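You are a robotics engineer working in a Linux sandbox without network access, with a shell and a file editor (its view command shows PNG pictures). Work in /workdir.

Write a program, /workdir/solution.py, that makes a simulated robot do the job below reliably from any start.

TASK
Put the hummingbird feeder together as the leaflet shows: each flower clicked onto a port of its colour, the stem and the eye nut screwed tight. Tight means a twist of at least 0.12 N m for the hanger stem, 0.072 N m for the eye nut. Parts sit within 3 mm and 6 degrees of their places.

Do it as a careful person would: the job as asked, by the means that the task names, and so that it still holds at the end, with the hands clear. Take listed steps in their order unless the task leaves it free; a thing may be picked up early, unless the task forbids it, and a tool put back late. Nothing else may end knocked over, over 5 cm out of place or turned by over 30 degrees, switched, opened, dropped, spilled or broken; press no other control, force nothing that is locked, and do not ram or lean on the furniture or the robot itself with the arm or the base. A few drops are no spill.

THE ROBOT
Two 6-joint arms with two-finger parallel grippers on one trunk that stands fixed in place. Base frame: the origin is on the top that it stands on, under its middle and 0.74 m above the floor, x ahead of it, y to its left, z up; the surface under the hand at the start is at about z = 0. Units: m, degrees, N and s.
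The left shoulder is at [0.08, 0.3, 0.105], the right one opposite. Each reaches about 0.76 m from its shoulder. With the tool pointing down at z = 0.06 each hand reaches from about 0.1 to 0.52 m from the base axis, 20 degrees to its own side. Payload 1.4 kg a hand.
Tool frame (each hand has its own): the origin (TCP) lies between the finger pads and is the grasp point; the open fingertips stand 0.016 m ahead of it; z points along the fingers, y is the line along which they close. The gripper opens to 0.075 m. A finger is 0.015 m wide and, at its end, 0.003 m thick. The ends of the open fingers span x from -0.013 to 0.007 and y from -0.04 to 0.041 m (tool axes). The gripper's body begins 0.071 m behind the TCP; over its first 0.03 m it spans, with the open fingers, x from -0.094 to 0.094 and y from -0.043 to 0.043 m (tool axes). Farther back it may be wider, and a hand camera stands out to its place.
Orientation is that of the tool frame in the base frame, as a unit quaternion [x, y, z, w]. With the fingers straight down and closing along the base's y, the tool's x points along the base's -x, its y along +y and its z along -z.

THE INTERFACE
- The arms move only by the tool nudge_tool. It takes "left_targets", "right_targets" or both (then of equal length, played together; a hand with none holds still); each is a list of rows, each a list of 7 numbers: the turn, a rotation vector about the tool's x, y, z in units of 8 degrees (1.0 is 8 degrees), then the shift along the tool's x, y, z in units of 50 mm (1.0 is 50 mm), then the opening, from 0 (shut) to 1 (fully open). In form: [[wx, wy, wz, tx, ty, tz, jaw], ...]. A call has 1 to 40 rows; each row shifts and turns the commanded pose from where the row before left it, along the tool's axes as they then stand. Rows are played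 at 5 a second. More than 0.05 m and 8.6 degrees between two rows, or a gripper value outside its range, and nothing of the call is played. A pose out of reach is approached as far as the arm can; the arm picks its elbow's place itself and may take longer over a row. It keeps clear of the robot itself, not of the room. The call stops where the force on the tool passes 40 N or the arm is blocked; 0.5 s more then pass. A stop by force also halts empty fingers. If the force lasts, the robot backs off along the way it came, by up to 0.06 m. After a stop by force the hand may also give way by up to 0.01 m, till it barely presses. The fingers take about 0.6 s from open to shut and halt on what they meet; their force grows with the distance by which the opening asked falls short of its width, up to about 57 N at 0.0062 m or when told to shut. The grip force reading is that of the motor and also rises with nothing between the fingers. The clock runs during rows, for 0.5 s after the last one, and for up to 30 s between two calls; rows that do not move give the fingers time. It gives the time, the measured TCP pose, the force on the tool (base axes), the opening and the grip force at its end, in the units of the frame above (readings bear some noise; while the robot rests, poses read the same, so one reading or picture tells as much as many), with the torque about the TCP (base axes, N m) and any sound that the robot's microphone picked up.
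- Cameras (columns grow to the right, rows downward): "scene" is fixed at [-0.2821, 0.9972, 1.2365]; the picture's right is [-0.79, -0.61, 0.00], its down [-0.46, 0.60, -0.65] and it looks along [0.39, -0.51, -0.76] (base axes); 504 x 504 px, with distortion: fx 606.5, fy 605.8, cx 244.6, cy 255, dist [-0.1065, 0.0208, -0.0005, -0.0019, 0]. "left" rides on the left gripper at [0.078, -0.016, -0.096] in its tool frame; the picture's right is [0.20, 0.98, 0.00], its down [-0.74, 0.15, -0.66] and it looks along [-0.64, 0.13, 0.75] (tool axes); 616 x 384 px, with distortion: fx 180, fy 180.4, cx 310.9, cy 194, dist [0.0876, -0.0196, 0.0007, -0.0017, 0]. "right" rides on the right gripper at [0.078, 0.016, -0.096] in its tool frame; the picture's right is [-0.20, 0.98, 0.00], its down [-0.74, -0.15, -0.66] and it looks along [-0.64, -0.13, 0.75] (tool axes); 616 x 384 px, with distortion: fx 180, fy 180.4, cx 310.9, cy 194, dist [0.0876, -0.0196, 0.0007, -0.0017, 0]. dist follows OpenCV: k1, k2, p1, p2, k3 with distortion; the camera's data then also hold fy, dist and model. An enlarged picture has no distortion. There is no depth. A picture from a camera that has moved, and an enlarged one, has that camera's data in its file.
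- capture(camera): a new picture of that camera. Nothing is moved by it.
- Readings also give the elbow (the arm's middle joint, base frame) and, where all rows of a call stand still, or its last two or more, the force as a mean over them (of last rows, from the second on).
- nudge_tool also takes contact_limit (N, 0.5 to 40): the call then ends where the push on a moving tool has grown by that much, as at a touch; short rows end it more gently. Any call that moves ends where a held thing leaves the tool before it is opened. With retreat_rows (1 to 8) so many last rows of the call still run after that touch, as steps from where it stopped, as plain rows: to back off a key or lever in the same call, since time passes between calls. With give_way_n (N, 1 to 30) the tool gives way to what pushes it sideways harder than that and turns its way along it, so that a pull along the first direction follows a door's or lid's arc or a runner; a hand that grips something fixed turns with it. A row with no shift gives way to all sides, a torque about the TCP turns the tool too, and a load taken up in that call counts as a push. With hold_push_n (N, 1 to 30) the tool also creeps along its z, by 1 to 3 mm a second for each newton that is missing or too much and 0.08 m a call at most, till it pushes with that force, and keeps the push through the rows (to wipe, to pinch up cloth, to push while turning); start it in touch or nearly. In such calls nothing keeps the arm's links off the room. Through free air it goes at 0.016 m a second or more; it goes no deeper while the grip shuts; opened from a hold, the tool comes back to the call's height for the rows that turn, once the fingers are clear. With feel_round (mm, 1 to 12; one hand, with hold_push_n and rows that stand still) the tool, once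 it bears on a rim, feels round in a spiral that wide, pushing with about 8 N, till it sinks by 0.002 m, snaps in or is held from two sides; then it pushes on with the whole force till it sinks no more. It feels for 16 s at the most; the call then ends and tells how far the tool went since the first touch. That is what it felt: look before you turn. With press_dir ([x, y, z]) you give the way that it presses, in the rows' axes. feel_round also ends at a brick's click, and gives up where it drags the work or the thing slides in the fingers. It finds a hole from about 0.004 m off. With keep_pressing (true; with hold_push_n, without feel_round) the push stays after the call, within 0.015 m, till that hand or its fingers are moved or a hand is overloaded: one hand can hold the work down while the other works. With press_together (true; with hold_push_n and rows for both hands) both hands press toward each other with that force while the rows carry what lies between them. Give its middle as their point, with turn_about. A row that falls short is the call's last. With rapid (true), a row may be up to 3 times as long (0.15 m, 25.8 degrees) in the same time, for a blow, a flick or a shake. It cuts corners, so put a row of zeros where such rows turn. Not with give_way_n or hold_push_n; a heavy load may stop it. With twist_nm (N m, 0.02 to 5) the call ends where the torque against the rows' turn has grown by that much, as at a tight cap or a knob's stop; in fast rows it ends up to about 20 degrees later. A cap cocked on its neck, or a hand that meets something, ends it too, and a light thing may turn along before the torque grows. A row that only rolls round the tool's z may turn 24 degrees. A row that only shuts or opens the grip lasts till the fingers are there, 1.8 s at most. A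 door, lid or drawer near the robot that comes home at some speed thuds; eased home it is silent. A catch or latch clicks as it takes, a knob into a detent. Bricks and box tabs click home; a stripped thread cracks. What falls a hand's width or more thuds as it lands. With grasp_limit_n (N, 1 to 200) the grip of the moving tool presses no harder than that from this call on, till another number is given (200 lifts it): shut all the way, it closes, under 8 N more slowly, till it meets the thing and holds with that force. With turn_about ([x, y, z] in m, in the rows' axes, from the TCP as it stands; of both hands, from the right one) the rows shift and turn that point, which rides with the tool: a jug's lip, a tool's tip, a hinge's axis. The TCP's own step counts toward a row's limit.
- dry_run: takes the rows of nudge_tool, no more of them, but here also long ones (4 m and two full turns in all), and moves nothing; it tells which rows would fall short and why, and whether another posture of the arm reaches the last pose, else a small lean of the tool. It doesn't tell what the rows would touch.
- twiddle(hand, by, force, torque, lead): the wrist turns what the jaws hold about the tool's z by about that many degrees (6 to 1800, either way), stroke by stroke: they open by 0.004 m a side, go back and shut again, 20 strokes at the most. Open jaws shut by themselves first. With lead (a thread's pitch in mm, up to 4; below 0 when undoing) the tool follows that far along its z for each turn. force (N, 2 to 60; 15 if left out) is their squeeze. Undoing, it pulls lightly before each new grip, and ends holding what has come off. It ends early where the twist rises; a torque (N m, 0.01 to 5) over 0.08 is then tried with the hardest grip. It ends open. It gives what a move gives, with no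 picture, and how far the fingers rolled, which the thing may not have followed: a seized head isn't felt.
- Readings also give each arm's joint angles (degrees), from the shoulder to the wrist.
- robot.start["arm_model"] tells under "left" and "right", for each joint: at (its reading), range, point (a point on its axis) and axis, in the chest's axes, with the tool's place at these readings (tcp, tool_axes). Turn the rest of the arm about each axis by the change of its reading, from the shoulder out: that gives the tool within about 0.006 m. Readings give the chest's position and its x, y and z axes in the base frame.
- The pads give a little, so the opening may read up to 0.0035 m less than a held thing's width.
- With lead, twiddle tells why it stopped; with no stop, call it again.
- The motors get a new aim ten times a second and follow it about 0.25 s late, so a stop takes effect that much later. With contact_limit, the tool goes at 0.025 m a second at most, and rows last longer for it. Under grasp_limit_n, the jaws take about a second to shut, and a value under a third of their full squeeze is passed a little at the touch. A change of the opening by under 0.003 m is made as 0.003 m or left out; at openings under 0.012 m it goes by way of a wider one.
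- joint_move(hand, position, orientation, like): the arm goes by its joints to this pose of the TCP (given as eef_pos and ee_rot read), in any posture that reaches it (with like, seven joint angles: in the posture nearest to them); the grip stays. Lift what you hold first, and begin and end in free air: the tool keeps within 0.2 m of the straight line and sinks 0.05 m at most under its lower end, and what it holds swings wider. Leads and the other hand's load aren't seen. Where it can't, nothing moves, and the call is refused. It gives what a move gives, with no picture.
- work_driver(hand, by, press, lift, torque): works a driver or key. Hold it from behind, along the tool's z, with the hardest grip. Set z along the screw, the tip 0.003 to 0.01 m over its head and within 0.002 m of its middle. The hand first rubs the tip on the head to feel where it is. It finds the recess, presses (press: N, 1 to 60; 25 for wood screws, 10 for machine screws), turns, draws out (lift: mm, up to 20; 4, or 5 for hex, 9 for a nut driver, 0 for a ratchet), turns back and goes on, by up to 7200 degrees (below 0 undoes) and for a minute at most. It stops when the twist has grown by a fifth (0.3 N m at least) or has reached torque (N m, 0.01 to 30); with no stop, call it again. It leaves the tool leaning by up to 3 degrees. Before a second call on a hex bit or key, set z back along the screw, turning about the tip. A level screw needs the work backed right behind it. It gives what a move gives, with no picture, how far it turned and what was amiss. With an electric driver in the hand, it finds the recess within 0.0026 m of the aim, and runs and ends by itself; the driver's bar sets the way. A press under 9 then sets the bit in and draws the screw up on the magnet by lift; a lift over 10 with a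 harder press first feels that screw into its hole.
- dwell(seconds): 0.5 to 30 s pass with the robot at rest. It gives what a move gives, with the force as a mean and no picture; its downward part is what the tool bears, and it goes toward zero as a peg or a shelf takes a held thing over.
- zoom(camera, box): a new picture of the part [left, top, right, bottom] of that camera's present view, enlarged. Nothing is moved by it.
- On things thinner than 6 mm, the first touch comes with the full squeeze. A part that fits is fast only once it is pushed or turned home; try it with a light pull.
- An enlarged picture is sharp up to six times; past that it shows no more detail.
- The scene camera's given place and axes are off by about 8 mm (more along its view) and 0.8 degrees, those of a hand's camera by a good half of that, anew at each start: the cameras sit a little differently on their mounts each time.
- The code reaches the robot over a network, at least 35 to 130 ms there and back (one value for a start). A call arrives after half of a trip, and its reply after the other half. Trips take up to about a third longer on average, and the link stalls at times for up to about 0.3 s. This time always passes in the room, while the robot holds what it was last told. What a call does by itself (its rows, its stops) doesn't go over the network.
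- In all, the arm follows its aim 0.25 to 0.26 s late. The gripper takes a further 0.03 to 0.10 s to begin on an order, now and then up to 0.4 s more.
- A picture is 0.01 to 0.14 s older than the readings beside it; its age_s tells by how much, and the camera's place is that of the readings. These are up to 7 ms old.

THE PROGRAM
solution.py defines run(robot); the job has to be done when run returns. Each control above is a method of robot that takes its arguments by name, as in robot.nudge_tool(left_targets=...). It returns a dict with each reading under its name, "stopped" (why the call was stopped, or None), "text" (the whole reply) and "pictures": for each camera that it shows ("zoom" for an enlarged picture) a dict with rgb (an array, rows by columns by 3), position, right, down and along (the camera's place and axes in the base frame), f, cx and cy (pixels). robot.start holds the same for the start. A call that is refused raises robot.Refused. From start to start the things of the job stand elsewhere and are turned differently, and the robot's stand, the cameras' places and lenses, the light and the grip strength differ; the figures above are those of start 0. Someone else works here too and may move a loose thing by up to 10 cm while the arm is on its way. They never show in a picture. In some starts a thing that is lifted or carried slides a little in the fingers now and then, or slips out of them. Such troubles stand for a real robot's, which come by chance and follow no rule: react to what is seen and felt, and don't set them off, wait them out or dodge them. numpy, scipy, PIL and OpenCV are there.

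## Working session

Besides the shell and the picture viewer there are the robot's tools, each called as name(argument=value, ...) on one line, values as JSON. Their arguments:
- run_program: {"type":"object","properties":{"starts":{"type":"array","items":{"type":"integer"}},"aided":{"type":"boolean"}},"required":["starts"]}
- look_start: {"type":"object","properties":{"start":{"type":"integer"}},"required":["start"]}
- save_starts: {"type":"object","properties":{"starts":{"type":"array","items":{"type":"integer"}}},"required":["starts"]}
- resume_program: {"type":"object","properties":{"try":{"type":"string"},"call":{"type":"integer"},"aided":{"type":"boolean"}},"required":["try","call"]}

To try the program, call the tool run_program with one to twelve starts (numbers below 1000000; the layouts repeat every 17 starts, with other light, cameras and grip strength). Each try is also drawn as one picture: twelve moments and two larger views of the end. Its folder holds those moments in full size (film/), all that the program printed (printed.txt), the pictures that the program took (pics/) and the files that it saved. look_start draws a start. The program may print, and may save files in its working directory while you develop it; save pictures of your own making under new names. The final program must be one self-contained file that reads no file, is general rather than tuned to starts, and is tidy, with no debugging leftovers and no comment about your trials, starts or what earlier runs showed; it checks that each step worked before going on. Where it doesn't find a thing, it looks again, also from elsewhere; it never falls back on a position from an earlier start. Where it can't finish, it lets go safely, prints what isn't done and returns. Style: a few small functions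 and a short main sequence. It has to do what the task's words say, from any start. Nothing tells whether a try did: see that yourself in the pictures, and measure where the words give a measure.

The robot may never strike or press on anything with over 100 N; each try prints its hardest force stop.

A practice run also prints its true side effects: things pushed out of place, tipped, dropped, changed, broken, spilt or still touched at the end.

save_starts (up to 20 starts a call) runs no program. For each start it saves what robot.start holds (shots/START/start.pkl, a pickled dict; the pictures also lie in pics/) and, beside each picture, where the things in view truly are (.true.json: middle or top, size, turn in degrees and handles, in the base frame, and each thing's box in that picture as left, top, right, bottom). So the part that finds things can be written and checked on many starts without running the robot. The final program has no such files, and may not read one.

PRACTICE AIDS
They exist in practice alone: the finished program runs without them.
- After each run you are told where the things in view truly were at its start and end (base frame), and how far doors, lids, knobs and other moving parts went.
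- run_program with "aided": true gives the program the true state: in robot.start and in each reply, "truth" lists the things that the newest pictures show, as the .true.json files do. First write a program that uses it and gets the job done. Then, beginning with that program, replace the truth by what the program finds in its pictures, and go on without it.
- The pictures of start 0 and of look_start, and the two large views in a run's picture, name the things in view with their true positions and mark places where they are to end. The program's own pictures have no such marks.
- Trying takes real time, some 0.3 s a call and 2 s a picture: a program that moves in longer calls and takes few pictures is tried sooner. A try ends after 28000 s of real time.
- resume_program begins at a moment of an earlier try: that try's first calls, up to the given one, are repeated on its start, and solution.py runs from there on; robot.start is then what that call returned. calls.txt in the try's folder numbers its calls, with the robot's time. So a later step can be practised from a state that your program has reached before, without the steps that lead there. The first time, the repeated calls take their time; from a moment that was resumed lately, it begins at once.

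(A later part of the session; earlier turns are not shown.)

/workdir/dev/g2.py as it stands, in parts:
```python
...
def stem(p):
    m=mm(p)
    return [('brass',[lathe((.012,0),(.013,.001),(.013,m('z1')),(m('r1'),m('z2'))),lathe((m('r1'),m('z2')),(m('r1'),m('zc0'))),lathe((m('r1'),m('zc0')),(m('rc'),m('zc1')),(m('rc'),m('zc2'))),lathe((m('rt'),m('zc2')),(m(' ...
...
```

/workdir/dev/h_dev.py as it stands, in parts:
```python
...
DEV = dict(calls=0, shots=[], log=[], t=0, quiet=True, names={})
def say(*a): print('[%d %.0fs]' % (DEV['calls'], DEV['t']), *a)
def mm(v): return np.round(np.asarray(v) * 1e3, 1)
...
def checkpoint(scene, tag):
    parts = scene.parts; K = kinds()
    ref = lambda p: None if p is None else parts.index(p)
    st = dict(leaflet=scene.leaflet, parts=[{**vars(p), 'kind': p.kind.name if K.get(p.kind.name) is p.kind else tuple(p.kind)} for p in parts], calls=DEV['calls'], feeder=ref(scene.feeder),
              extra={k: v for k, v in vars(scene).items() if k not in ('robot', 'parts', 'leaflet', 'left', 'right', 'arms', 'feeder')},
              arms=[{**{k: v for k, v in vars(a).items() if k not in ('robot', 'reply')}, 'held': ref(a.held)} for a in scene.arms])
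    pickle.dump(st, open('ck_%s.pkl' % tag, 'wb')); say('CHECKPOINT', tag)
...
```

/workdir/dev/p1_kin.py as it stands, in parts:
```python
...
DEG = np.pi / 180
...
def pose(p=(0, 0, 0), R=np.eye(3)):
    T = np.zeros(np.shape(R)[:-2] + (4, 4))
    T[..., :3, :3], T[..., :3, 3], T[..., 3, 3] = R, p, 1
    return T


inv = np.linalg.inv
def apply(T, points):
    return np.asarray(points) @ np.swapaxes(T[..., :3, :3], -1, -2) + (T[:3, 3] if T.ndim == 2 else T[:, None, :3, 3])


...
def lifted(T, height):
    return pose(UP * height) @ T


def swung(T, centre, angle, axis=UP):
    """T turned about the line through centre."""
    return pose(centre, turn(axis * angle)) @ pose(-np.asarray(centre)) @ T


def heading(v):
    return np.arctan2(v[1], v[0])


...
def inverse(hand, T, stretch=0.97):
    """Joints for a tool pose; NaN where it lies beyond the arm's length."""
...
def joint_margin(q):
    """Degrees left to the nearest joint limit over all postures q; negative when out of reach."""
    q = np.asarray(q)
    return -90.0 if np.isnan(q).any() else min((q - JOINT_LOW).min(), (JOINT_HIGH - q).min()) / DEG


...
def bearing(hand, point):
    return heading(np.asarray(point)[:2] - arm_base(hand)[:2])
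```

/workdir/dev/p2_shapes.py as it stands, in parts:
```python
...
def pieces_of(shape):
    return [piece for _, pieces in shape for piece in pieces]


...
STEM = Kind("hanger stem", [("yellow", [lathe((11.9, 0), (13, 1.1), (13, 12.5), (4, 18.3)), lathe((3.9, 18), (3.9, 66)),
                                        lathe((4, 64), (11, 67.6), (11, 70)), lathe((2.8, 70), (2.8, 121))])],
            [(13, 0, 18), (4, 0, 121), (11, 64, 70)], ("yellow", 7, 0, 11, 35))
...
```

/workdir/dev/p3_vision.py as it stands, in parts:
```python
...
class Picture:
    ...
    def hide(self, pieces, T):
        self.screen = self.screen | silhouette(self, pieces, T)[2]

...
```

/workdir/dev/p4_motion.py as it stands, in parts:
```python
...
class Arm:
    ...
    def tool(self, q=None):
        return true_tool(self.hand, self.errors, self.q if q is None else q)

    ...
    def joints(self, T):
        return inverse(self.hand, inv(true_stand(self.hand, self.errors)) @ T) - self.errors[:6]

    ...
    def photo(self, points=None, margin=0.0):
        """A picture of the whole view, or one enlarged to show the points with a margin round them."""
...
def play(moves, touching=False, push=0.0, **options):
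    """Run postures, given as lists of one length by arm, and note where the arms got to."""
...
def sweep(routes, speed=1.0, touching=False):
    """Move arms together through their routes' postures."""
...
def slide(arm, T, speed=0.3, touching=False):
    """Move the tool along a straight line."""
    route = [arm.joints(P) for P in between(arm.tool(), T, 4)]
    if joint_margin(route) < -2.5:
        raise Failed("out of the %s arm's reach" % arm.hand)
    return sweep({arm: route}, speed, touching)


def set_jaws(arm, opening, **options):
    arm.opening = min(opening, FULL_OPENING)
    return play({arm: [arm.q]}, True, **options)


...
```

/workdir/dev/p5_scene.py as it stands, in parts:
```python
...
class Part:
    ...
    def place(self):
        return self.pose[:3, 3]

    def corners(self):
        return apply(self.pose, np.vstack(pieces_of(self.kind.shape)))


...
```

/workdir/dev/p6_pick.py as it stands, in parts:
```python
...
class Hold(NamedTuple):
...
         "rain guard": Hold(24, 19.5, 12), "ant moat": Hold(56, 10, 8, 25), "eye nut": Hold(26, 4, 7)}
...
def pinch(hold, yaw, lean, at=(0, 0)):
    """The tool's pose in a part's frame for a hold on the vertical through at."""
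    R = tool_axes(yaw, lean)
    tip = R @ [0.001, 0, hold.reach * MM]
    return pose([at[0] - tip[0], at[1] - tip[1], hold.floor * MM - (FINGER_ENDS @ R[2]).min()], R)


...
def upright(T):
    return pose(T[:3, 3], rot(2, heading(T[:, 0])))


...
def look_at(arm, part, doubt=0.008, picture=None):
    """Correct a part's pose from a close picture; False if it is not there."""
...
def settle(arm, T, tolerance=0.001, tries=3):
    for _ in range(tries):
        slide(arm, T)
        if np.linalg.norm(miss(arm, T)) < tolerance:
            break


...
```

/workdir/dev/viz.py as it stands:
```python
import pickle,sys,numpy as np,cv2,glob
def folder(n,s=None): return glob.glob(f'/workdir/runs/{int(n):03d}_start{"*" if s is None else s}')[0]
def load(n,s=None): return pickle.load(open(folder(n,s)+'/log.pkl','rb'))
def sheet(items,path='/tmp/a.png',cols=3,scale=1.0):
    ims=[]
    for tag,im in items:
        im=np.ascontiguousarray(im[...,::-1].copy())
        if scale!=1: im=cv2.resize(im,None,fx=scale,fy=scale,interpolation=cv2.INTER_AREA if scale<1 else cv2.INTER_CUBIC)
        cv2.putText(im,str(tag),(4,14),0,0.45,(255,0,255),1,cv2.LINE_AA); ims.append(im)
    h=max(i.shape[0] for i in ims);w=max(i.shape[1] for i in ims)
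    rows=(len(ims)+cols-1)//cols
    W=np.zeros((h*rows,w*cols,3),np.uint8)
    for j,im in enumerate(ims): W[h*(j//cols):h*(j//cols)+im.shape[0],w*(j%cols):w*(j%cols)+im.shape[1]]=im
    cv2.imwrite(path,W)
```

```bash
cd /workdir/dev; cat p6_pick.py p7_mount.py
```

```text
# ------------------------------------------------------------------- picking


class Hold(NamedTuple):
    width: float  # mm between the fingers
    floor: float  # mm: height of the fingers' ends in the part's frame
    reach: float  # mm along the fingers, from the TCP, at which they pinch
    force: float = 200


HOLDS = {"perch ring": Hold(6, -1, 13), "cover": Hold(26, 8, 9), "basin": Hold(6, 68, 8), "yellow flower": Hold(26.5, 2, 12),
         "white flower": Hold(26.5, 2, 12), "sealing ring": Hold(24, 1, 13, 10), "hanger stem": Hold(22, 61, 8),
         "rain guard": Hold(24, 19.5, 12), "ant moat": Hold(56, 10, 8, 25), "eye nut": Hold(26, 4, 7)}
FINGER_ENDS = np.array([[5, 0, 16], [-4, 0, 16], [-12, 0, 3]]) * MM
GAP = 0.014  # by which the open fingers clear a part


def pinch(hold, yaw, lean, at=(0, 0)):
    """The tool's pose in a part's frame for a hold on the vertical through at."""
    R = tool_axes(yaw, lean)
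    tip = R @ [0.001, 0, hold.reach * MM]
    return pose([at[0] - tip[0], at[1] - tip[1], hold.floor * MM - (FINGER_ENDS @ R[2]).min()], R)


def grasps(kind, leans):
    """The ways to take a part."""
    if kind is RING:
        spots = [(a + side, rot(2, a * DEG)[:2, 0] * 0.101) for a in np.add.outer(np.arange(0, 360, 60), (20, 40)).ravel() for side in (90, -90)]
    elif kind is NUT:
        spots = [(a, (-0.006, 0)) for a in (0, 180)]
    else:
        spots = [(a, (0, 0)) for a in (range(18, 360, 36) if kind.period == 72 else range(0, 360, 20))]
    return [pinch(HOLDS[kind.name], yaw * DEG, lean * DEG, at) for yaw, at in spots for lean in leans]


def parked(arm):
    return np.array([45 * SIDE[arm.hand], -10, 8, -10, 0, 0]) * DEG


def awkwardness(scene, arm, T, opening, rise=0.04, carried=(), ignore=()):
    """How badly a tool pose, and the way down to it, suit an arm; infinite where they cannot be had."""
    q = np.array([arm.joints(lifted(T, height)) for height in (0, rise)])
    margin = joint_margin(q)
    if margin < 0:
        return np.inf
    gap = clearance(scene, arm, q, opening, carried, ignore, parked(scene.other(arm))).min()
    bend = q[0, 2] / DEG
    return np.inf if gap < -0.002 else (max(0, 0.02 - gap) * 250 + max(0, 6 - margin) / 4 + slant(-T[:3, 2]) / (15 * DEG)
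                                        + (q[0, 5] / (70 * DEG)) ** 2 + max(0, -15 - bend) / 15)


def best_seat(scene, arm, part, grip, seats, rise):
    """Cost and pose of the seat at which the arm best sets down a part that it holds."""
    opening = HOLDS[part.kind.name].width * MM + GAP
    ignore = [part, scene.feeder]
    return min(((awkwardness(scene, arm, seat @ inv(grip), opening, rise, ignore=ignore), seat) for seat in seats), key=lambda entry: entry[0])


def turned(seat, step=20):
    return [seat @ pose(R=rot(2, a * DEG)) for a in range(0, 360, step)]


def plan_pick(scene, part, seats, rise, arms, leans=(0, 8, 16, 24, 32, -8)):
    """The arm and grasp that suit both the place where a part lies and one of its seats."""
    opening = HOLDS[part.kind.name].width * MM + GAP
    options = [(awkwardness(scene, arm, part.pose @ grasp, opening, ignore=[part]), arm, grasp) for arm in arms for grasp in grasps(part.kind, leans)]
    best = np.inf, None, None
    for cost, arm, grasp in sorted(options, key=lambda entry: entry[0]):
        if cost < best[0]:
            best = min(best, (cost + best_seat(scene, arm, part, inv(grasp), seats, rise)[0], arm, grasp), key=lambda entry: entry[0])
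    return best


def park(scene, arm):
    if abs(arm.q - parked(arm)).max() > 5 * DEG:
        travel(scene, arm, parked(arm))


def upright(T):
    return pose(T[:3, 3], rot(2, heading(T[:, 0])))


def nearest_turn(T, reference, period=0):
    """Of the poses in which a part looks the same, the one turned least from the reference."""
    angle = heading((inv(reference) @ T)[:, 0])
    return T @ pose(R=rot(2, (wrapped(angle, period * DEG) if period else 0) - angle))


def look_at(arm, part, doubt=0.008, picture=None):
    """Correct a part's pose from a close picture; False if it is not there."""
    picture = picture or arm.photo(part.corners(), doubt)
    T, _, score = match(picture, part.kind, upright(part.pose), (doubt, doubt, doubt / 3, 0.008, 0.008, 0.3), doubt)
    if score > 0.55:
        part.pose = nearest_turn(T, part.pose, part.kind.period) if part.kind.period else T
    return score > 0.55


def look_at_held(arm, picture=None):
    """Correct the pose of the held part in the tool's frame, and hide it in the picture; gives the score of the fit."""
    part = arm.held
    part.pose = arm.tool() @ arm.grip
    picture = picture or arm.photo(part.corners(), 0.005)
    small = part.kind.body[0][0] < 20 and part.kind is not STEM
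    spread = (0.003, 0.003, 0.0001, 0.003, 0.003, 0.1) if small else (0.003, 0.003, 0.002, 0.03, 0.03, 0.1)
    part.pose, _, score = fit(picture, part.kind.shape, part.pose, spread, 0.004)
    arm.grip = inv(arm.tool()) @ part.pose
    picture.hide(pieces_of(part.kind.shape), part.pose)
    return score


def miss(arm, T):
    """By how much the fingertips lie off their place for the tool pose T."""
    return apply(arm.tool(), FINGERTIPS.mean(0)) - apply(T, FINGERTIPS.mean(0))


def settle(arm, T, tolerance=0.001, tries=3):
    for _ in range(tries):
        slide(arm, T)
        if np.linalg.norm(miss(arm, T)) < tolerance:
            break


def touch_table(arm, part, grasp):
    """Feel with the open fingers how high the table lies, and move the part along the line of sight to that height."""
    sight = part.place - arm.camera()[:3, 3]
    slide(arm, lifted(part.pose @ grasp, -0.007), 0.15, touching=True)
    part.pose[:3, 3] += sight / sight[2] * (apply(arm.tool(), FINGER_ENDS)[:, 2].min() - part.place[2])


def pick(scene, part, seats, rise):
    hold = HOLDS[part.kind.name]
    cost, arm, grasp = plan_pick(scene, part, seats, rise, scene.arms)
    if arm is None:
        raise Failed("no way to take the " + part.kind.name)
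    park(scene, scene.other(arm))
    arm.opening = FULL_OPENING
    travel(scene, arm, arm.joints(lifted(part.pose @ grasp, 0.04)))
    if not look_at(arm, part):
        raise Failed("the %s is not there" % part.kind.name)
    arm.opening = hold.width * MM + GAP
    slide(arm, lifted(upright(part.pose) @ grasp, 0.016))
    look_at(arm, part, 0.004)
    part.pose = upright(part.pose)
    if 0 < hold.floor < 3:
        touch_table(arm, part, grasp)
    settle(arm, part.pose @ grasp, 0.001)
    set_jaws(arm, 0, grasp_limit_n=hold.force)
    arm.held, arm.grip = part, inv(arm.tool()) @ part.pose
    slide(arm, lifted(arm.tool(), 0.03))
    look_at_held(arm)
    return arm


# ------------------------------------------------------------------ mounting


def height_over(scene, arm, seat):
    """How high the held part is over a seat on the feeder."""
    return (inv(scene.feeder.pose @ seat) @ arm.tool() @ arm.grip)[2, 3]


def over(scene, arm, seat, height, aside=(0, 0)):
    """The tool pose that holds the part over a seat on the feeder."""
    return nearest_turn(scene.feeder.pose @ seat @ pose([*aside, height]), arm.tool() @ arm.grip) @ inv(arm.grip)


def look_at_both(scene, arm, doubt):
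    arm.held.pose = arm.tool() @ arm.grip
    picture = arm.photo(np.vstack([arm.held.corners(), scene.feeder.corners()]), doubt)
    look_at_held(arm, picture)
    return look_at(arm, scene.feeder, doubt, picture)


def bring(scene, arm, seats, entry):
    """Carry the held part to where the camera sees both it and the feeder; gives the seat that it is meant for."""
    part, feeder = arm.held, scene.feeder
    seat = best_seat(scene, arm, part, arm.grip, [feeder.pose @ seat for seat in seats], entry + 0.015)[1]
    above = lifted(seat, entry + 0.015) @ inv(arm.grip)
    aside = part.kind.body[0][0] * MM * 1.4 * (part.kind in (COVER, GUARD, MOAT))
    views = [pose(side * aside * unit(above[:3, 1] * (1, 1, 0))) @ above for side in (1, -1)]
    carried = part_spheres(part.kind, arm.grip)
    travel(scene, arm, arm.joints(min(views, key=lambda T: awkwardness(scene, arm, T, arm.width, 0, carried))), 0.7)
    seat = inv(feeder.pose) @ seat
    if not look_at_both(scene, arm, 0.01):
        raise Failed("the feeder is not there")
    if aside:
        slide(arm, over(scene, arm, seat, entry + 0.012))
    return seat


def lower(scene, arm, seat, height, aside=(0, 0), touching=False):
    """Shift the held part to a height over its seat; gives by how much it then lies off to the side."""
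    goal = apply(scene.feeder.pose @ seat, [*aside, height])
    slide(arm, pose(goal - (arm.tool() @ arm.grip)[:3, 3]) @ arm.tool(), 0.15, touching)
    return apart((arm.tool() @ arm.grip)[:3, 3], goal)


def align(scene, arm, seat, entry, aside):
    """Come down to just over the pin in short steps, so that no joint has to turn back."""
    for _ in range(3):
        slide(arm, over(scene, arm, seat, entry + 0.012, aside))
        look_at_both(scene, arm, 0.004)
        slide(arm, over(scene, arm, seat, entry + 0.008, aside))
        look_at_both(scene, arm, 0.002)
        lower(scene, arm, seat, entry + 0.005, aside)
        if lower(scene, arm, seat, entry + 0.002, aside) < 0.001:
            break


def enter(scene, arm, seat, entry):
    """Find the pin with the held part's hole, by light taps round the place where it is seen."""
    for aside in np.vstack([(0, 0), (0, 0), around(1.6, 5), around(3, 7)]) * MM:
        align(scene, arm, seat, entry, aside)
        lower(scene, arm, seat, entry - 0.007, aside, touching=True)
        if height_over(scene, arm, seat) < entry - 0.0035:
            return
    raise Failed("the %s does not go on" % arm.held.kind.name)


def twist(arm, centre, angle, sink, push, speed=10 * DEG, **options):
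    """Turn the tool clockwise about the vertical through centre while it sinks and pushes."""
    shares = np.r_[np.linspace(0, 1, 2 + int(abs(angle) / speed)), 1]
    postures = [arm.joints(lifted(swung(arm.tool(), centre, -angle * share), -sink * share)) for share in shares]
    return play({arm: postures}, True, push, rapid=True, **options)


def join(scene, arm, seat):
    """Let go of the part on its seat; from now on it belongs to the feeder."""
    part, feeder = arm.held, scene.feeder
    seat = nearest_turn(seat, inv(feeder.pose) @ arm.tool() @ arm.grip)
    shape = [(colour * (part.kind is not RING), moved(seat, pieces)) for colour, pieces in part.kind.shape]
    body = [(radius + apart(seat[:3, 3], (0, 0)) / MM, bottom + seat[2, 3] / MM, top + seat[2, 3] / MM) for radius, bottom, top in part.kind.body]
    feeder.kind = feeder.kind._replace(shape=feeder.kind.shape + shape, body=feeder.kind.body + body)
    scene.parts.remove(part)
    arm.held = None
    return seat
```

```bash
cd /workdir/dev; cat h_dev.py xt.py build.py x6.py x5.py t11.py ov.py
```

```text
# ===================================================================== dev hooks
import pickle, base64, zlib, traceback, time as _time
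np.set_printoptions(precision=1, suppress=True, linewidth=200)
DEV = dict(calls=0, shots=[], log=[], t=0, quiet=True, names={})
def say(*a): print('[%d %.0fs]' % (DEV['calls'], DEV['t']), *a)
def mm(v): return np.round(np.asarray(v) * 1e3, 1)
def show(e): return '%s %s' % (mm(e[:3]), np.round(e[3:] / DEG, 1))
def extra(r): return ' | '.join(l for l in r['text'].split('\n') if not l.startswith(('left_', 'right_', 'chest', 'time', 'left joints', 'right joints')))
class Proxy:
    def __init__(s, robot): s._r, s.start, s.Refused = robot, robot.start, robot.Refused
    def __getattr__(s, name):
        f = getattr(s._r, name)
        def call(**k):
            DEV['calls'] += 1; r = f(**k); DEV['t'] = r.get('time_s', DEV['t'])
            if name != 'zoom':
                DEV['log'].append(dict(n=DEV['calls'], name=name, args=k, r={a: b for a, b in r.items() if a != 'pictures'}, aims={a.hand: (a.aim, a.way) for a in DEV['scene'].arms}))
                if extra(r) or r['stopped']: say('  ~', name, r['stopped'], extra(r)[:330])
            return r
        return call
_photo = Arm.photo
def photo(s, *a, **k):
    p = _photo(s, *a, **k); p.n = DEV['calls']; p.fits = []; DEV['shots'].append(p); return p
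Arm.photo = photo
_fit = fit
def fit(picture, shape, guess, spread, doubt=0.008):
    r = _fit(picture, shape, guess, spread, doubt)
    if not DEV['quiet'] and hasattr(picture, 'fits'):
        name = next((k.name for k in list(globals().values()) if isinstance(k, Kind) and k.shape[0][1] is shape[0][1]), shape[0][0])
        picture.fits = [f for f in picture.fits if f[0] != name] + [(name, shape, r[0], r[2], guess, spread, doubt, r[1], np.packbits(picture.screen))]
    return r
def kinds(): return {k.name: k for k in list(globals().values()) if isinstance(k, Kind)}
def checkpoint(scene, tag):
    parts = scene.parts; K = kinds()
    ref = lambda p: None if p is None else parts.index(p)
    st = dict(leaflet=scene.leaflet, parts=[{**vars(p), 'kind': p.kind.name if K.get(p.kind.name) is p.kind else tuple(p.kind)} for p in parts], calls=DEV['calls'], feeder=ref(scene.feeder),
              extra={k: v for k, v in vars(scene).items() if k not in ('robot', 'parts', 'leaflet', 'left', 'right', 'arms', 'feeder')},
              arms=[{**{k: v for k, v in vars(a).items() if k not in ('robot', 'reply')}, 'held': ref(a.held)} for a in scene.arms])
    pickle.dump(st, open('ck_%s.pkl' % tag, 'wb')); say('CHECKPOINT', tag)
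def restore(scene):
    st = pickle.load(open('/workdir/dev/state.pkl', 'rb')) if STATE == 'file' else pickle.loads(zlib.decompress(base64.b64decode(STATE)))
    scene.leaflet = st['leaflet']; DEV['calls'] = st['calls']; vars(scene).update(st['extra'])
    for d in st['parts']:
        p = Part(None, None); vars(p).update(d); p.kind = kinds()[d['kind']] if isinstance(d['kind'], str) else Kind(*d['kind']); scene.parts.append(p)
    scene.feeder = scene.parts[st['feeder']] if 'feeder' in st else scene.of(BASIN)[0]
    for a, d in zip(scene.arms, st['arms']):
        vars(a).update(d); a.held = None if d['held'] is None else scene.parts[d['held']]
def dump():
    out = [dict(n=p.n, rgb=p.rgb.astype(np.uint8), f=p.f, cx=p.centre[0], cy=p.centre[1], camera=p.camera, hand=p.hand, q=p.q, fits=p.fits, screen=np.packbits(p.screen)) for p in DEV['shots']]
    pickle.dump(dict(shots=out, log=DEV['log'], errors={a.hand: a.errors for a in DEV['scene'].arms}), open('dev.pkl', 'wb'))
def dev_run(robot, body):
    scene = DEV['scene'] = Scene(Proxy(robot))
    try:
        if STATE: restore(scene)
        body(scene)
    except Exception:
        print(traceback.format_exc()[-900:])
    finally:
        dump()
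def traced(name, after=None):
    f = globals()[name]
    def g(*a, **k):
        r = f(*a, **k)
        if after: after(r, *a, **k)
        return r
    globals()[name] = g
def tipx(arm, T): return show(pose_error(arm.tool(), T))
traced('slide',lambda r,arm,T,*a,**k: V>1 and say('slide',mm(miss(arm,T)),'F',arm.reply[arm.hand+'_contact_force']))
traced('travel',lambda r,scene,arm,goal,*a,**k: V>1 and say('travel',arm.hand,np.round(goal/DEG),'lean %.0f'%(slant(-arm.tool()[:3,2])/DEG)))
traced('look_at',lambda r,arm,part,*a,**k: (V>1 or not r) and say('look',part.kind.name,r,mm(part.place),'tilt',mm(part.pose[:2,2])*.0573))
traced('look_at_held',lambda r,arm,*a,**k: (V>1 or r<.6) and say('held %.2f'%r,'width',mm(arm.width),mm(arm.grip[:3,3]),'tilt',mm((arm.tool()@arm.grip)[:2,2])*.0573))
V=2
def rep(t,scene,arm,seat):
    r=arm.reply; h=arm.hand; P=inv(scene.feeder.pose@seat)@arm.tool()@arm.grip
    say(t,'over seat',mm(P[:3,3]),'tilt',mm(P[:2,2])*.0573,'F',r.get(h+'_mean force',r[h+'_contact_force']),'tq',r[h+'_torque'])
def run(robot): dev_run(robot,body)
traced('lower',lambda r,scene,arm,seat,h,*a,**k: V>0 and rep('lower %.1f'%(h*1e3),scene,arm,seat))
import sys,glob,base64,zlib,pickle
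# usage: build.py experiment.py [run start checkpoint]
src=''.join(open(f).read() for f in sorted(glob.glob('/workdir/dev/p[1-9]*.py')))
if len(sys.argv)>1:
    st=''
    if len(sys.argv)>2:
        d=glob.glob(f'/workdir/runs/{int(sys.argv[2]):03d}_*start{sys.argv[3]}*')[0]; raw=open(f'{d}/ck_{sys.argv[4]}.pkl','rb').read()
        st=base64.b64encode(zlib.compress(raw)).decode(); print(d,'call',pickle.loads(raw)['calls'])
    src+=open('/workdir/dev/h_dev.py').read()+f'STATE={st!r}\n'+open('/workdir/dev/xt.py').read()+open(sys.argv[1]).read()
open('/workdir/solution.py','w').write(src); compile(src,'solution.py','exec')
V=1
def body(scene):
    DEV['quiet']=False
    f=scene.feeder; ring,cover=scene.of(RING)[0],scene.of(COVER)[0]
    f.pose=lifted(cover.pose,-.042); a=scene.left
    for p,h in((ring,.0303),(cover,.042)):
        a.held=p; a.grip=inv(a.tool())@p.pose; join(scene,a,pose(UP*h))
    slide(a,lifted(a.tool(),.03))
    seal=scene.of(SEAL)[0]; seats=turned(pose(UP*.064),30)
    arm=pick(scene,seal,[f.pose@s for s in seats],.035); checkpoint(scene,'seal_held')
    seat=bring(scene,arm,seats,.020); checkpoint(scene,'seal_over'); enter(scene,arm,seat,.020)
    lower(scene,arm,seat,-.002,touching=True)
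    look_at_both(scene,arm,.003); rep('seen',scene,arm,seat)
    set_jaws(arm,.038); join(scene,arm,seat); slide(arm,lifted(arm.tool(),.045)); look_at(arm,f); checkpoint(scene,'seal_done')
    stem=scene.of(STEM)[0]; seats=turned(pose(UP*.072),30)
    arm=pick(scene,stem,[f.pose@s for s in seats],.03); checkpoint(scene,'stem_held')
    seat=bring(scene,arm,seats,.012); scene.seat=seat; checkpoint(scene,'stem_over'); enter(scene,arm,seat,.012)
    for h in (.002,-.001,-.004): lower(scene,arm,seat,h,touching=True)
    look_at_both(scene,arm,.003); rep('seen',scene,arm,seat); say(arm.q/DEG); checkpoint(scene,'stem_in')
def body(scene):
    DEV['quiet']=False
    basin,ring,cover=scene.of(BASIN)[0],scene.of(RING)[0],scene.of(COVER)[0]
    fl=min(scene.of(YELLOW),key=lambda p:apart(p.place,(.46,-.27)))
    seats=[s for c,at in PORTS if c=='yellow' for s in turned(cover.pose@pose(np.r_[at,6]*MM),30)]
    arm=pick(scene,fl,seats,.035); checkpoint(scene,'fl_held')
    cost,seat=best_seat(scene,arm,fl,arm.grip,seats,.035); at=apply(inv(cover.pose),seat[:3,3])
    travel(scene,arm,arm.joints(lifted(seat,.035)@inv(arm.grip)),.6)
    for h in (.014,.012,.012):
        look_at_held(arm); p=arm.photo()
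        T,C,sc=fit(p,COVER.shape,cover.pose,(.01,.01,.005,.01,.01,.1),.008,silhouette(p,YELLOW.shape[0][1],arm.tool()@arm.grip)[2]); cover.pose=T
        seat=nearest_turn(pose(apply(T,at)),arm.tool()@arm.grip,0)
        say('cover %.2f'%sc,mm(T[:3,3]),mm(np.sqrt(np.diag(C))[:3]),'fl-seat',show(pose_error(arm.tool()@arm.grip,seat)))
        slide(arm,lifted(seat,h)@inv(arm.grip))
    scene.seat=seat; scene.at=at; checkpoint(scene,'fl_over')
    def rep(t): say(t,'fl-seat',show(pose_error(arm.tool()@arm.grip,seat)),arm.reply.get(arm.hand+'_mean force'))
    slide(arm,lifted(seat,.002)@inv(arm.grip),.1,True); rep('down'); look_at_held(arm); arm.photo()
    for F in (4,8,12,16,20,26,32):
        play({arm:[arm.joints(lifted(seat,.001)@inv(arm.grip))]*3},True,F); rep(F)
    look_at_held(arm); arm.photo()
    play({arm:[arm.q]},True,0); set_jaws(arm,.04); slide(arm,lifted(arm.tool(),.035)); arm.photo(seat[:3,3],.03); arm.photo()
from ov import *
# usage: t11 run start hand [prevrun...]
def qof(r,h): return inverse(h,pose(r[h+'_eef_pos'],Rotation.from_quat(r[h+'_ee_rot']).as_matrix()),1)
h=sys.argv[3]; L=dev(sys.argv[1],sys.argv[2])['log']; n0=L[0]['n']
for r in sys.argv[4:]: L=[l for l in dev(r,sys.argv[2])['log'] if l['n']<L[0]['n']]+L
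st=pickle.load(open(f'/workdir/shots/{int(sys.argv[2])%17}/start.pkl','rb'))
C=forward(h,qof(st,h)); prev=qof(st,h); pc=prev
for l in L:
    rows=l['args'].get(h+'_targets')
    if not rows: continue
    for r in rows:
        r=np.array(r); C=C@pose(r[3:6]*.05,turn(r[:3]*8*DEG))
    q=qof(l['r'],h); c=inverse(h,C,1)
    if l['n']>=n0: print(l['n'],len(rows),'dq',(q-prev)/DEG,'dcmd',(c-pc)/DEG,'cmd-q',(c-q)/DEG)
    prev=q; pc=c
from dv import *
# usage: ov.py run start [call numbers | a-b] : overlays of fits
def dev(n,s='*'): return pickle.load(open(glob.glob(f'/workdir/runs/{int(n):03d}_*start{s}')[0]+'/dev.pkl','rb'))
def pic_of(d):
    p=Picture(d,d['camera'],d['hand'],d['q']); p.n=d['n']; p.fits=d['fits']
    if 'screen' in d: p.screen=np.unpackbits(d['screen']).reshape(p.dark.shape)
    return p
if __name__=='__main__':
    D=dev(sys.argv[1],sys.argv[2]); sel=set(); sc=.8; cols=3
    for a in sys.argv[3:]:
        if a[0]=='s': sc=float(a[1:])
        elif a[0]=='c': cols=int(a[1:])
        else: sel|=set(range(int(a.split('-')[0]),int(a.split('-')[-1])+1))
    out=[]
    for d in D['shots']:
        if d['n'] in sel or (not sel and d['fits']):
            p=pic_of(d); out.append(('%d %s '%(d['n'],d['hand'][0])+' '.join('%s %.2f'%(f[0][:6],f[3]) for f in d['fits']),draw(p,[(f[1],f[2],*f[8:9]) for f in d['fits']],sc)))
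    sheet(out[:18],cols=cols)
```

View /workdir/start0/pics/000_scene.png

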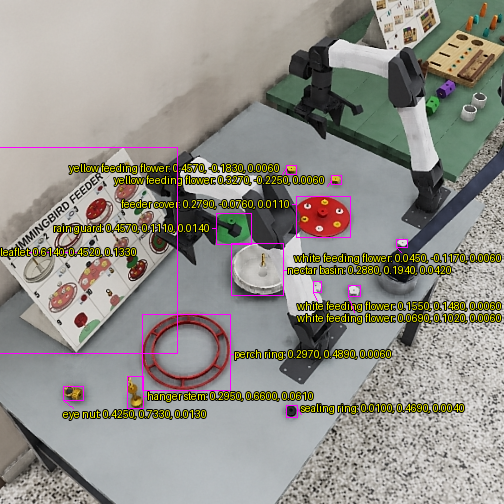

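```bash
cd /workdir/dev; ls ../runs/016_start12 ../runs/016_start12/film; cat ../runs/016_start12/printed.txt | tail -40; cat dv.py | head -70; cat lay.py
```

```text
../runs/016_start12:
calls.txt
ck_seal_done.pkl
ck_seal_held.pkl
ck_seal_over.pkl
ck_stem_held.pkl
ck_stem_in.pkl
ck_stem_over.pkl
dev.pkl
film
film.png
pics
printed.txt
solution.py

../runs/016_start12/film:
00_114s.png
01_123s.png
02_130s.png
03_142s.png
04_150s.png
05_158s.png
06_158s.png
07_167s.png
08_177s.png
09_187s.png
10_198s.png
11_204s.png
[90 134s] CHECKPOINT seal_held
[92 142s] CHECKPOINT seal_over
[97 146s] lower 25.0 over seat [ 2.4 -1.2 22.7] tilt [-0.7  1. ] F [-2.9, 4.6, -1.9] tq [-0.06, 0.03, -0.01]
[98 148s] lower 22.0 over seat [-0.5 -1.1 21.9] tilt [-0.8  0.9] F [-3.2, 4.5, -2.4] tq [-0.05, 0.05, 0.06]
[103 152s] lower 25.0 over seat [-0.5  0.6 24.8] tilt [-0.1 -0.2] F [3.6, -4.3, 1.9] tq [0.05, 0.0, -0.06]
[104 153s] lower 22.0 over seat [ 0.9 -0.8 20.3] tilt [-0.3 -0.1] F [3.6, -5.1, 1.8] tq [0.05, -0.03, -0.03]
[109 157s] lower 25.0 over seat [ 0.5 -0.3 27.6] tilt [-0.   0.5] F [-2.7, 4.3, -1.2] tq [-0.02, 0.0, 0.04]
[110 158s] lower 22.0 over seat [-1.4  0.3 22.2] tilt [0.1 0.4] F [-1.0, 1.2, 1.3] tq [0.01, 0.08, 0.03]
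[111 160s] lower 13.0 over seat [ 0.6  0.1 16.6] tilt [0.2 0.4] F [2.2, -4.6, 1.5] tq [0.05, 0.04, -0.05]
[116 164s] lower 25.0 over seat [ 1.   0.5 22.5] tilt [-0.3 -0.2] F [1.9, -3.3, 2.0] tq [0.06, 0.0, -0.05]
[117 166s] lower 22.0 over seat [ 0.2 -0.5 21.1] tilt [-0.3 -0.2] F [1.2, -4.4, 0.7] tq [0.02, 0.03, 0.05]
[118 167s] lower 13.0 over seat [-0.1 -0.7 11.8] tilt [-0.3 -0.2] F [-1.4, -0.2, 1.1] tq [0.06, 0.03, 0.03]
[119 169s] lower -2.0 over seat [ 1.1  0.3 -0.9] tilt [-0.6  0.1] F [2.1, -3.9, 8.3] tq [-0.03, 0.15, -0.04]
[120 169s] seen over seat [ 0.4 -1.2 -0.4] tilt [-0.7  0. ] F [2.1, -3.9, 8.3] tq [-0.03, 0.15, -0.04]
[123 173s] CHECKPOINT seal_done
[131 183s] CHECKPOINT stem_held
[133 187s] CHECKPOINT stem_over
[138 191s] lower 17.0 over seat [ 0.6  2.4 20.8] tilt [-0.1 -0.4] F [-2.2, 3.7, -4.5] tq [0.04, -0.04, -0.01]
[139 193s] lower 14.0 over seat [ 1.7 -0.6 14.7] tilt [-0.4 -0.2] F [3.8, -5.1, 2.2] tq [0.09, 0.0, -0.07]
[144 197s] lower 17.0 over seat [-0.9  0.6 15.6] tilt [0.2 0.2] F [3.2, -5.4, 1.6] tq [0.05, 0.06, 0.0]
[145 198s] lower 14.0 over seat [ 0.3  0.1 12.6] tilt [0.2 0.2] F [2.8, -4.5, 2.3] tq [0.03, 0.08, -0.03]
[146 200s] lower 5.0 over seat [ 0.4 -1.1  5.6] tilt [0.2 0.1] F [2.6, -3.2, 1.6] tq [-0.03, -0.11, -0.06]
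[147 201s] lower 2.0 over seat [-0.8 -0.4  5. ] tilt [0. 0.] F [1.4, -3.0, 2.9] tq [-0.02, -0.12, 0.01]
[148 202s] lower -1.0 over seat [-1.2 -0.4  4.7] tilt [-0.  -0.2] F [0.6, -3.0, 5.4] tq [0.11, -0.12, 0.05]
[149 204s] lower -4.0 over seat [ 0.5 -1.8  4.2] tilt [-0.1 -0.5] F [1.7, -2.8, 7.8] tq [0.18, 0.03, -0.09]
[150 204s] seen over seat [-0.1  0.3  3.9] tilt [-0.8 -1. ] F [1.7, -2.8, 7.8] tq [0.18, 0.03, -0.09]
[150 204s] [-56.7  15.2 -10.  -19.8  -2.4 -10.9]
[150 204s] CHECKPOINT stem_in
import pickle,sys,glob,json,re,time
for _f in sorted(glob.glob('/workdir/dev/p[1-8]*.py')): exec(open(_f).read())
from viz import *
from scipy.optimize import least_squares
np.set_printoptions(precision=2,suppress=True,linewidth=200)
def campose(p): return pose(p['position'],Rotation.from_matrix(np.array([p['right'],p['down'],p['along']]).T).as_matrix())
def draw(pic,items,scale=1,crop=None):
    im=cv2.resize(pic.rgb.astype(np.uint8),None,fx=scale,fy=scale,interpolation=cv2.INTER_CUBIC); U=[]
    for shape,T,*scr in items:
        screen=np.unpackbits(scr[0]).reshape(pic.dark.shape) if scr else pic.screen
        for c,pieces in shape[::-1]:
            P,N,screen=outline(pic,pieces,T,screen)
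            if not c: continue
            u=(pic.pixels(P)+.5)*scale-.5; U.append(u)
            for v in u: cv2.circle(im,(int(v[0]*16),int(v[1]*16)),8,(0,0,255) if c!='black' else (0,255,255),-1,cv2.LINE_AA,4)
    if crop:
        c=np.vstack(U).mean(0).astype(int); im=cv2.getRectSubPix(im,crop,(float(c[0]),float(c[1])))
    return im
def truth(s):
    allt=[]
    for c in ['scene','left','right']:
        for t in json.load(open(f'/workdir/shots/{s%17}/pics/000_{c}.true.json'))['things']:
            if not any(t['name']==u['name'] and t['centre']==u['centre'] for u in allt): allt.append(t)
    return allt
def geomfit(views,make,p0,free,spread=(.003,.003,.003,.004,.004,.05),iters=5,doubt=.004):
    """views: list of (picture,T guess). Fits shape parameters jointly with poses."""
    p=dict(p0); Ts=[fit(pic,make(p),T,(.01,.01,.01)+tuple(spread[3:]),doubt)[0] for pic,T in views]
    for it in range(iters):
        obs=[]; sh=make(p)
        for (pic,G),T in zip(views,Ts):
            o=[]
            for gi,(c,pieces) in enumerate(sh):
                P,N,_=outline(pic,pieces,T,pic.screen)
                if not len(P): continue
                off,ok=edge_offsets(pic,c,pic.pixels(P),N,5 if it<2 else 3); ok&=~np.isnan(off)
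                # express samples as combination of two corners
                pts,(a,b),_=silhouette(pic,pieces,T); d=pts[b]-pts[a]; t=np.clip(((P[:,None]-pts[a])*d).sum(-1)/((d*d).sum(-1)+1e-18),0,1)
                k=np.argmin(np.linalg.norm(pts[a]+t[...,None]*d-P[:,None],axis=-1),1); t=t[np.arange(len(k)),k]
                o.append((gi,a[k][ok],b[k][ok],t[ok,None],N[ok],(pic.pixels(P)+N*off[:,None])[ok]))
            obs.append(o)
        def res(x):
            q=dict(p); q.update({k:p[k]+x[6*len(Ts)+i] for i,k in enumerate(free)}); V=[np.vstack(g[1]) for g in make(q)]; R=[]
            for n,((pic,G),T,o) in enumerate(zip(views,Ts,obs)):
                T=nudged(T,x[6*n:6*n+6]*[1e-3,1e-3,1e-3,1e-2,1e-2,1e-2])
                for gi,a,b,t,N,Q in o: R.append(((pic.pixels(apply(T,V[gi][a]*(1-t)+V[gi][b]*t))-Q)*N).sum(1))
                R.append(pose_error(T,G)/spread*.5)
            R.append(x[6*len(Ts):]/5); return np.concatenate(R)
        r=least_squares(res,np.zeros(6*len(Ts)+len(free)),loss='cauchy',f_scale=1 if it<2 else .5,max_nfev=8,diff_step=None)
        Ts=[nudged(T,r.x[6*n:6*n+6]*[1e-3,1e-3,1e-3,1e-2,1e-2,1e-2]) for n,T in enumerate(Ts)]
        p.update({k:p[k]+r.x[6*len(Ts)+i] for i,k in enumerate(free)})
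    print('n',len(r.fun),'med',np.median(abs(r.fun)).round(3),{k:round(float(p[k]),2) for k in free},'dz',np.array([(T-G)[2,3] for T,(_,G) in zip(Ts,views)])*1e3)
    return p,Ts
import json,numpy as np,cv2
def truth(s):
    allt=[]
    for c in ['scene','left','right']:
        for t in json.load(open(f'/workdir/shots/{s}/pics/000_{c}.true.json'))['things']:
            if not any(t['name']==u['name'] and t['centre']==u['centre'] for u in allt): allt.append(t)
    return allt
if __name__=='__main__':
    RAD={'nectar basin':.083,'perch ring':.104,'feeder cover':.079,'sealing ring':.012,'rain guard':.06,'ant moat':.028,'yellow feeding flower':.014,'white feeding flower':.014,'hanger stem':.013,'eye nut':.02}
    COL={'nectar basin':(255,255,255),'perch ring':(0,0,255),'feeder cover':(0,0,200),'sealing ring':(0,0,0),'rain guard':(0,160,0),'ant moat':(80,0,255),'yellow feeding flower':(0,255,255),'white feeding flower':(255,255,255),'hanger stem':(0,150,220),'eye nut':(255,100,0)}
    S=270; ims=[]
    for s in range(17):
        im=np.full((int(.9*S),int(1.75*S),3),130,np.uint8); u=lambda x,y:(int((.88-y)*S),int((.78-x)*S))
        for y in(.3,-.3): cv2.circle(im,u(.06,y),int(.045*S),(50,50,50),-1); cv2.circle(im,u(.06,y),int(.48*S),(100,100,100),1)
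        cv2.circle(im,u(0,0),int(.05*S),(50,50,50),-1)
        T=truth(s)
        for t in T:
            x,y,_=t['centre']
            if t['name'] in RAD: cv2.circle(im,u(x,y),int(RAD[t['name']]*S),COL[t['name']],2 if t['name']=='perch ring' else -1)
            elif t['name']=='leaflet':
                a=np.radians(t['yaw']); R=np.array([[np.cos(a),-np.sin(a)],[np.sin(a),np.cos(a)]]); P=np.array([[.21,.0965],[.21,-.0965],[-.21,-.0965],[-.21,.0965]])@R.T+[x,y]
                cv2.polylines(im,[np.array([u(*p) for p in P])],True,(255,200,200),1)
        cv2.putText(im,f'{s} n={len(T)}',(4,14),0,.5,(0,0,0),1); ims.append(cv2.copyMakeBorder(im,1,1,1,1,0))
    ims.append(ims[0]*0)
    cv2.imwrite('/tmp/a.png',np.vstack([np.hstack(ims[i:i+3]) for i in range(0,18,3)]))
```

```bash
cd /workdir/dev; cat > x7.py <<'EOF'
V=1
def body(scene):
    DEV['quiet']=False
    f=scene.feeder; arm=scene.left; seat=scene.seat; hold=HOLDS['hanger stem']
    def yaw(): return heading(f.pose[:,0])/DEG
    def rp(t):
        r=arm.reply; P=inv(f.pose@seat)@arm.tool()@arm.grip
        say(t,'J6 %.0f'%(arm.q[5]/DEG),mm(P[:3,3]),'F',r['left_contact_force'],'tq',r['left_torque'][2],'w',mm(arm.width))
    def stroke(total,n):
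        c=(arm.tool()@arm.grip)[:3,3].copy(); T0=arm.tool()
        for k in range(n):
            shares=np.r_[np.linspace(k/n,(k+1)/n,5)[1:],(k+1)/n]
            play({arm:[arm.joints(lifted(swung(T0,c,-total*s),-.001*total*s/np.pi)) for s in shares]},True,6,rapid=True); rp('t')
    say('feeder',mm(f.place),yaw())
    stroke(80*DEG,2)
    for k in range(4):
        top=(arm.tool()@arm.grip)[2,3]
        set_jaws(arm,.036); stem=arm.held; stem.pose=pose([*f.place[:2],top])
        slide(arm,lifted(arm.tool(),.002))
        b=bearing('left',f.place); G=stem.pose@pinch(hold,b+95*DEG,0)
        sweep({arm:[arm.joints(stem.pose@pinch(hold,a,0)) for a in np.linspace(b+arm.q[5],b+95*DEG,8)]},.8)
        p=arm.photo(np.vstack([f.corners(),stem.corners()]),.005); look_at(arm,stem,.004,p); p.hide(pieces_of(STEM.shape),stem.pose); look_at(arm,f,.004,p)
        say('feeder',mm(f.place),'%.1f'%yaw(),'stem',mm(apply(inv(f.pose@seat),stem.place)))
        stem.pose=upright(stem.pose); stem.pose=pose(stem.place)
        settle(arm,stem.pose@pinch(hold,b+95*DEG,0)); set_jaws(arm,0,grasp_limit_n=200); arm.grip=inv(arm.tool())@stem.pose; rp('grip')
        checkpoint(scene,'s%d'%k)
        stroke(190*DEG,4)
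    set_jaws(arm,.036); arm.photo(f.corners(),.03)
EOF
python3 build.py x7.py 16 12 stem_in
```

```text
/workdir/runs/016_start12 call 150
```

resume_program(try="016_start12", call=150)

```text
start 12: the program ran to its end; ended at 211 s after 6 calls; force stops 0; side effects: none; picture: runs/017_start12/film.png
truly, at the start (base frame, m): nectar basin middle [0.255, -0.001, 0.042], turned -175.0 degrees; perch ring middle [0.317, 0.245, 0.006], turned 171.0 degrees; feeder cover middle [0.259, -0.203, 0.011], turned -173.0 degrees; sealing ring middle [0.272, 0.476, 0.004], turned -14.0 degrees; rain guard middle [0.462, -0.134, 0.014], turned -155.0 degrees; ant moat middle [0.266, -0.405, 0.013], turned -117.0 degrees; yellow feeding flower middle [0.166, -0.403, 0.006], turned 158.0 degrees; white feeding flower middle [0.176, -0.351, 0.006], turned 109.0 degrees; yellow feeding flower middle [0.463, -0.277, 0.006], turned 107.0 degrees; white feeding flower middle [0.536, -0.425, 0.006], turned 153.0 degrees; yellow feeding flower middle [0.571, -0.339, 0.006], turned -66.0 degrees; white feeding flower middle [0.388, -0.333, 0.006], turned -42.0 degrees; hanger stem middle [0.254, 0.432, 0.061], turned -83.0 degrees; eye nut middle [0.172, 0.537, 0.013], turned -134.0 degrees; leaflet middle [0.599, 0.249, 0.133], turned -90.0 degrees
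truly, at the end (base frame, m): nectar basin middle [0.256, 0.0, 0.042], turned -175.0 degrees; perch ring middle [0.256, 0.0, 0.036], turned 170.0 degrees; feeder cover middle [0.256, -0.001, 0.053], turned -170.0 degrees; sealing ring middle [0.256, 0.0, 0.068], turned 152.0 degrees; rain guard middle [0.462, -0.134, 0.014], turned -155.0 degrees; ant moat middle [0.266, -0.405, 0.013], turned -117.0 degrees; yellow feeding flower middle [0.166, -0.403, 0.006], turned 158.0 degrees; white feeding flower middle [0.176, -0.351, 0.006], turned 109.0 degrees; yellow feeding flower middle [0.463, -0.277, 0.006], turned 107.0 degrees; white feeding flower middle [0.536, -0.425, 0.006], turned 153.0 degrees; yellow feeding flower middle [0.571, -0.339, 0.006], turned -66.0 degrees; white feeding flower middle [0.388, -0.333, 0.006], turned -42.0 degrees; hanger stem middle [0.256, 0.0, 0.136], turned 95.0 degrees; eye nut middle [0.172, 0.537, 0.013], turned -134.0 degrees; leaflet middle [0.599, 0.249, 0.133], turned -90.0 degrees
[150 0s] feeder [253.    0.9   1. ] 100.53404048637275
[151 206s] t J6 -50 [-1.6 -0.1  3.8] F [-4.2, 4.0, 0.6] tq 0.08 w 20.7
[152 207s] t J6 -92 [-1.2  0.1  3.9] F [-4.4, 4.1, 0.4] tq 0.06 w 20.7
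[155 211s]   ~ nudge_tool None left hand out of reach, approached as far as the arm can: row 5 (row 5: joint 4 at its end (1 is at the shoulder); short by 0.003 m and 6.0 degrees)
[156 211s] feeder [255.3   3.1   1.5] 100.2 stem [ 0.5 -0.7  3.5]
Traceback (most recent call last):
  File "solution.py", line 1114, in dev_run
    body(scene)
    ~~~~^^^^^^^
  File "solution.py", line 1162, in body
    settle(arm,stem.pose@pinch(hold,b+95*DEG,0)); set_jaws(arm,0,grasp_limit_n=200); arm.grip=inv(arm.tool())@stem.pose; rp('grip')
    ~~~~~~^^^^^^^^^^^^^^^^^^^^^^^^^^^^^^^^^^^^^^
  File "solution.py", line 940, in settle
    slide(arm, T)
    ~~~~~^^^^^^^^
  File "solution.py", line 1122, in g
    r = f(*a, **k)
  File "solution.py", line 630, in slide
    raise Failed("out of the %s arm's reach" % arm.hand)
<run_path>.Failed: out of the left arm's reach
```

```bash
cd /workdir/dev; cat > t16.py <<'EOF'
from dv import *
for name,z,hold in (('stem',.076,HOLDS['hanger stem']),('stem low',.076,Hold(26,1,10)),('nut',.180,Hold(26,2,12)),('nut entry',.198,Hold(26,2,12)),('moat entry',.198,Hold(56,10,8)),('guard entry',.198,HOLDS['rain guard'])):
    print(name)
    for r in (.2,.25,.3,.35,.4,.45,.5):
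        row=[]
        for lean in (0,8,16,24,32):
            ok=[a for a in range(-120,121,5) if joint_margin(inverse('left',pose([.06+r,.3,z])@pinch(hold,a*DEG,lean*DEG)))>1.5]
            row.append('%4d..%3d%s'%(min(ok),max(ok),'*' if len(ok)!=(max(ok)-min(ok))//5+1 else ' ') if ok else ' '*10)
        print('  r',r,*row)
EOF
python3 t16.py
```

```text
stem
  r 0.2 -115..115   -95.. 95   -85.. 85   -80.. 80   -75.. 75 
  r 0.25 -120..120  -105..105   -90.. 90   -85.. 85   -80.. 80 
  r 0.3 -120..120  -105..105   -90.. 90   -85.. 85   -80.. 80 
  r 0.35 -115..115*  -85.. 85   -85.. 85   -80.. 80   -80.. 80 
  r 0.4                        -65.. 65   -75.. 75   -75.. 75 
  r 0.45                        -30.. 30   -60.. 60   -65.. 65 
  r 0.5                                   -20.. 20   -50.. 50 
stem low
  r 0.2 -120..120  -115..115  -110..110  -100..100   -90.. 90 
  r 0.25 -120..120  -115..115  -110..110  -100..100   -95.. 95 
  r 0.3 -120..120  -115..115  -110..110  -105..105   -95.. 95 
  r 0.35 -115..115  -115..115  -110..110  -105..105  -100..100 
  r 0.4 -115..115  -110..110  -110..110  -100..100   -90.. 90 
  r 0.45 -115..115*  -85.. 85   -85.. 85   -85.. 85   -80.. 80 
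  r 0.5                        -25.. 25   -60.. 60   -70.. 70 
nut
  r 0.2                        -45.. 45   -55.. 55   -55.. 55 
  r 0.25                        -55.. 55   -60.. 60   -65.. 65 
  r 0.3                        -55.. 55   -65.. 65   -65.. 65 
  r 0.35                        -45.. 45   -60.. 60   -65.. 65 
  r 0.4                        -10.. 10   -50.. 50   -60.. 60 
  r 0.45                                   -30.. 30   -50.. 50 
  r 0.5                                              -25.. 25 
nut entry
  r 0.2                        -15.. 15   -40.. 40   -45.. 45 
  r 0.25                        -35.. 35   -50.. 50   -55.. 55 
  r 0.3                        -35.. 35   -55.. 55   -60.. 60 
  r 0.35                        -15.. 15   -50.. 50   -60.. 60 
  r 0.4                                   -40.. 40   -55.. 55 
  r 0.45                                     0..  0   -45.. 45 
  r 0.5                                                0..  0 
moat entry
  r 0.2                                   -35.. 35   -45.. 45 
  r 0.25                        -20.. 20   -45.. 45   -55.. 55 
  r 0.3                        -20.. 20   -50.. 50   -55.. 55 
  r 0.35                                   -45.. 45   -55.. 55 
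  r 0.4                                   -35.. 35   -50.. 50 
  r 0.45                                              -40.. 40 
  r 0.5                                                       
guard entry
  r 0.2                                   -25.. 25   -40.. 40 
  r 0.25                                   -40.. 40   -50.. 50 
  r 0.3                                   -40.. 40   -55.. 55 
  r 0.35                                   -40.. 40   -50.. 50 
  r 0.4                                   -25.. 25   -45.. 45 
  r 0.45                                              -35.. 35 
  r 0.5                                                       
```

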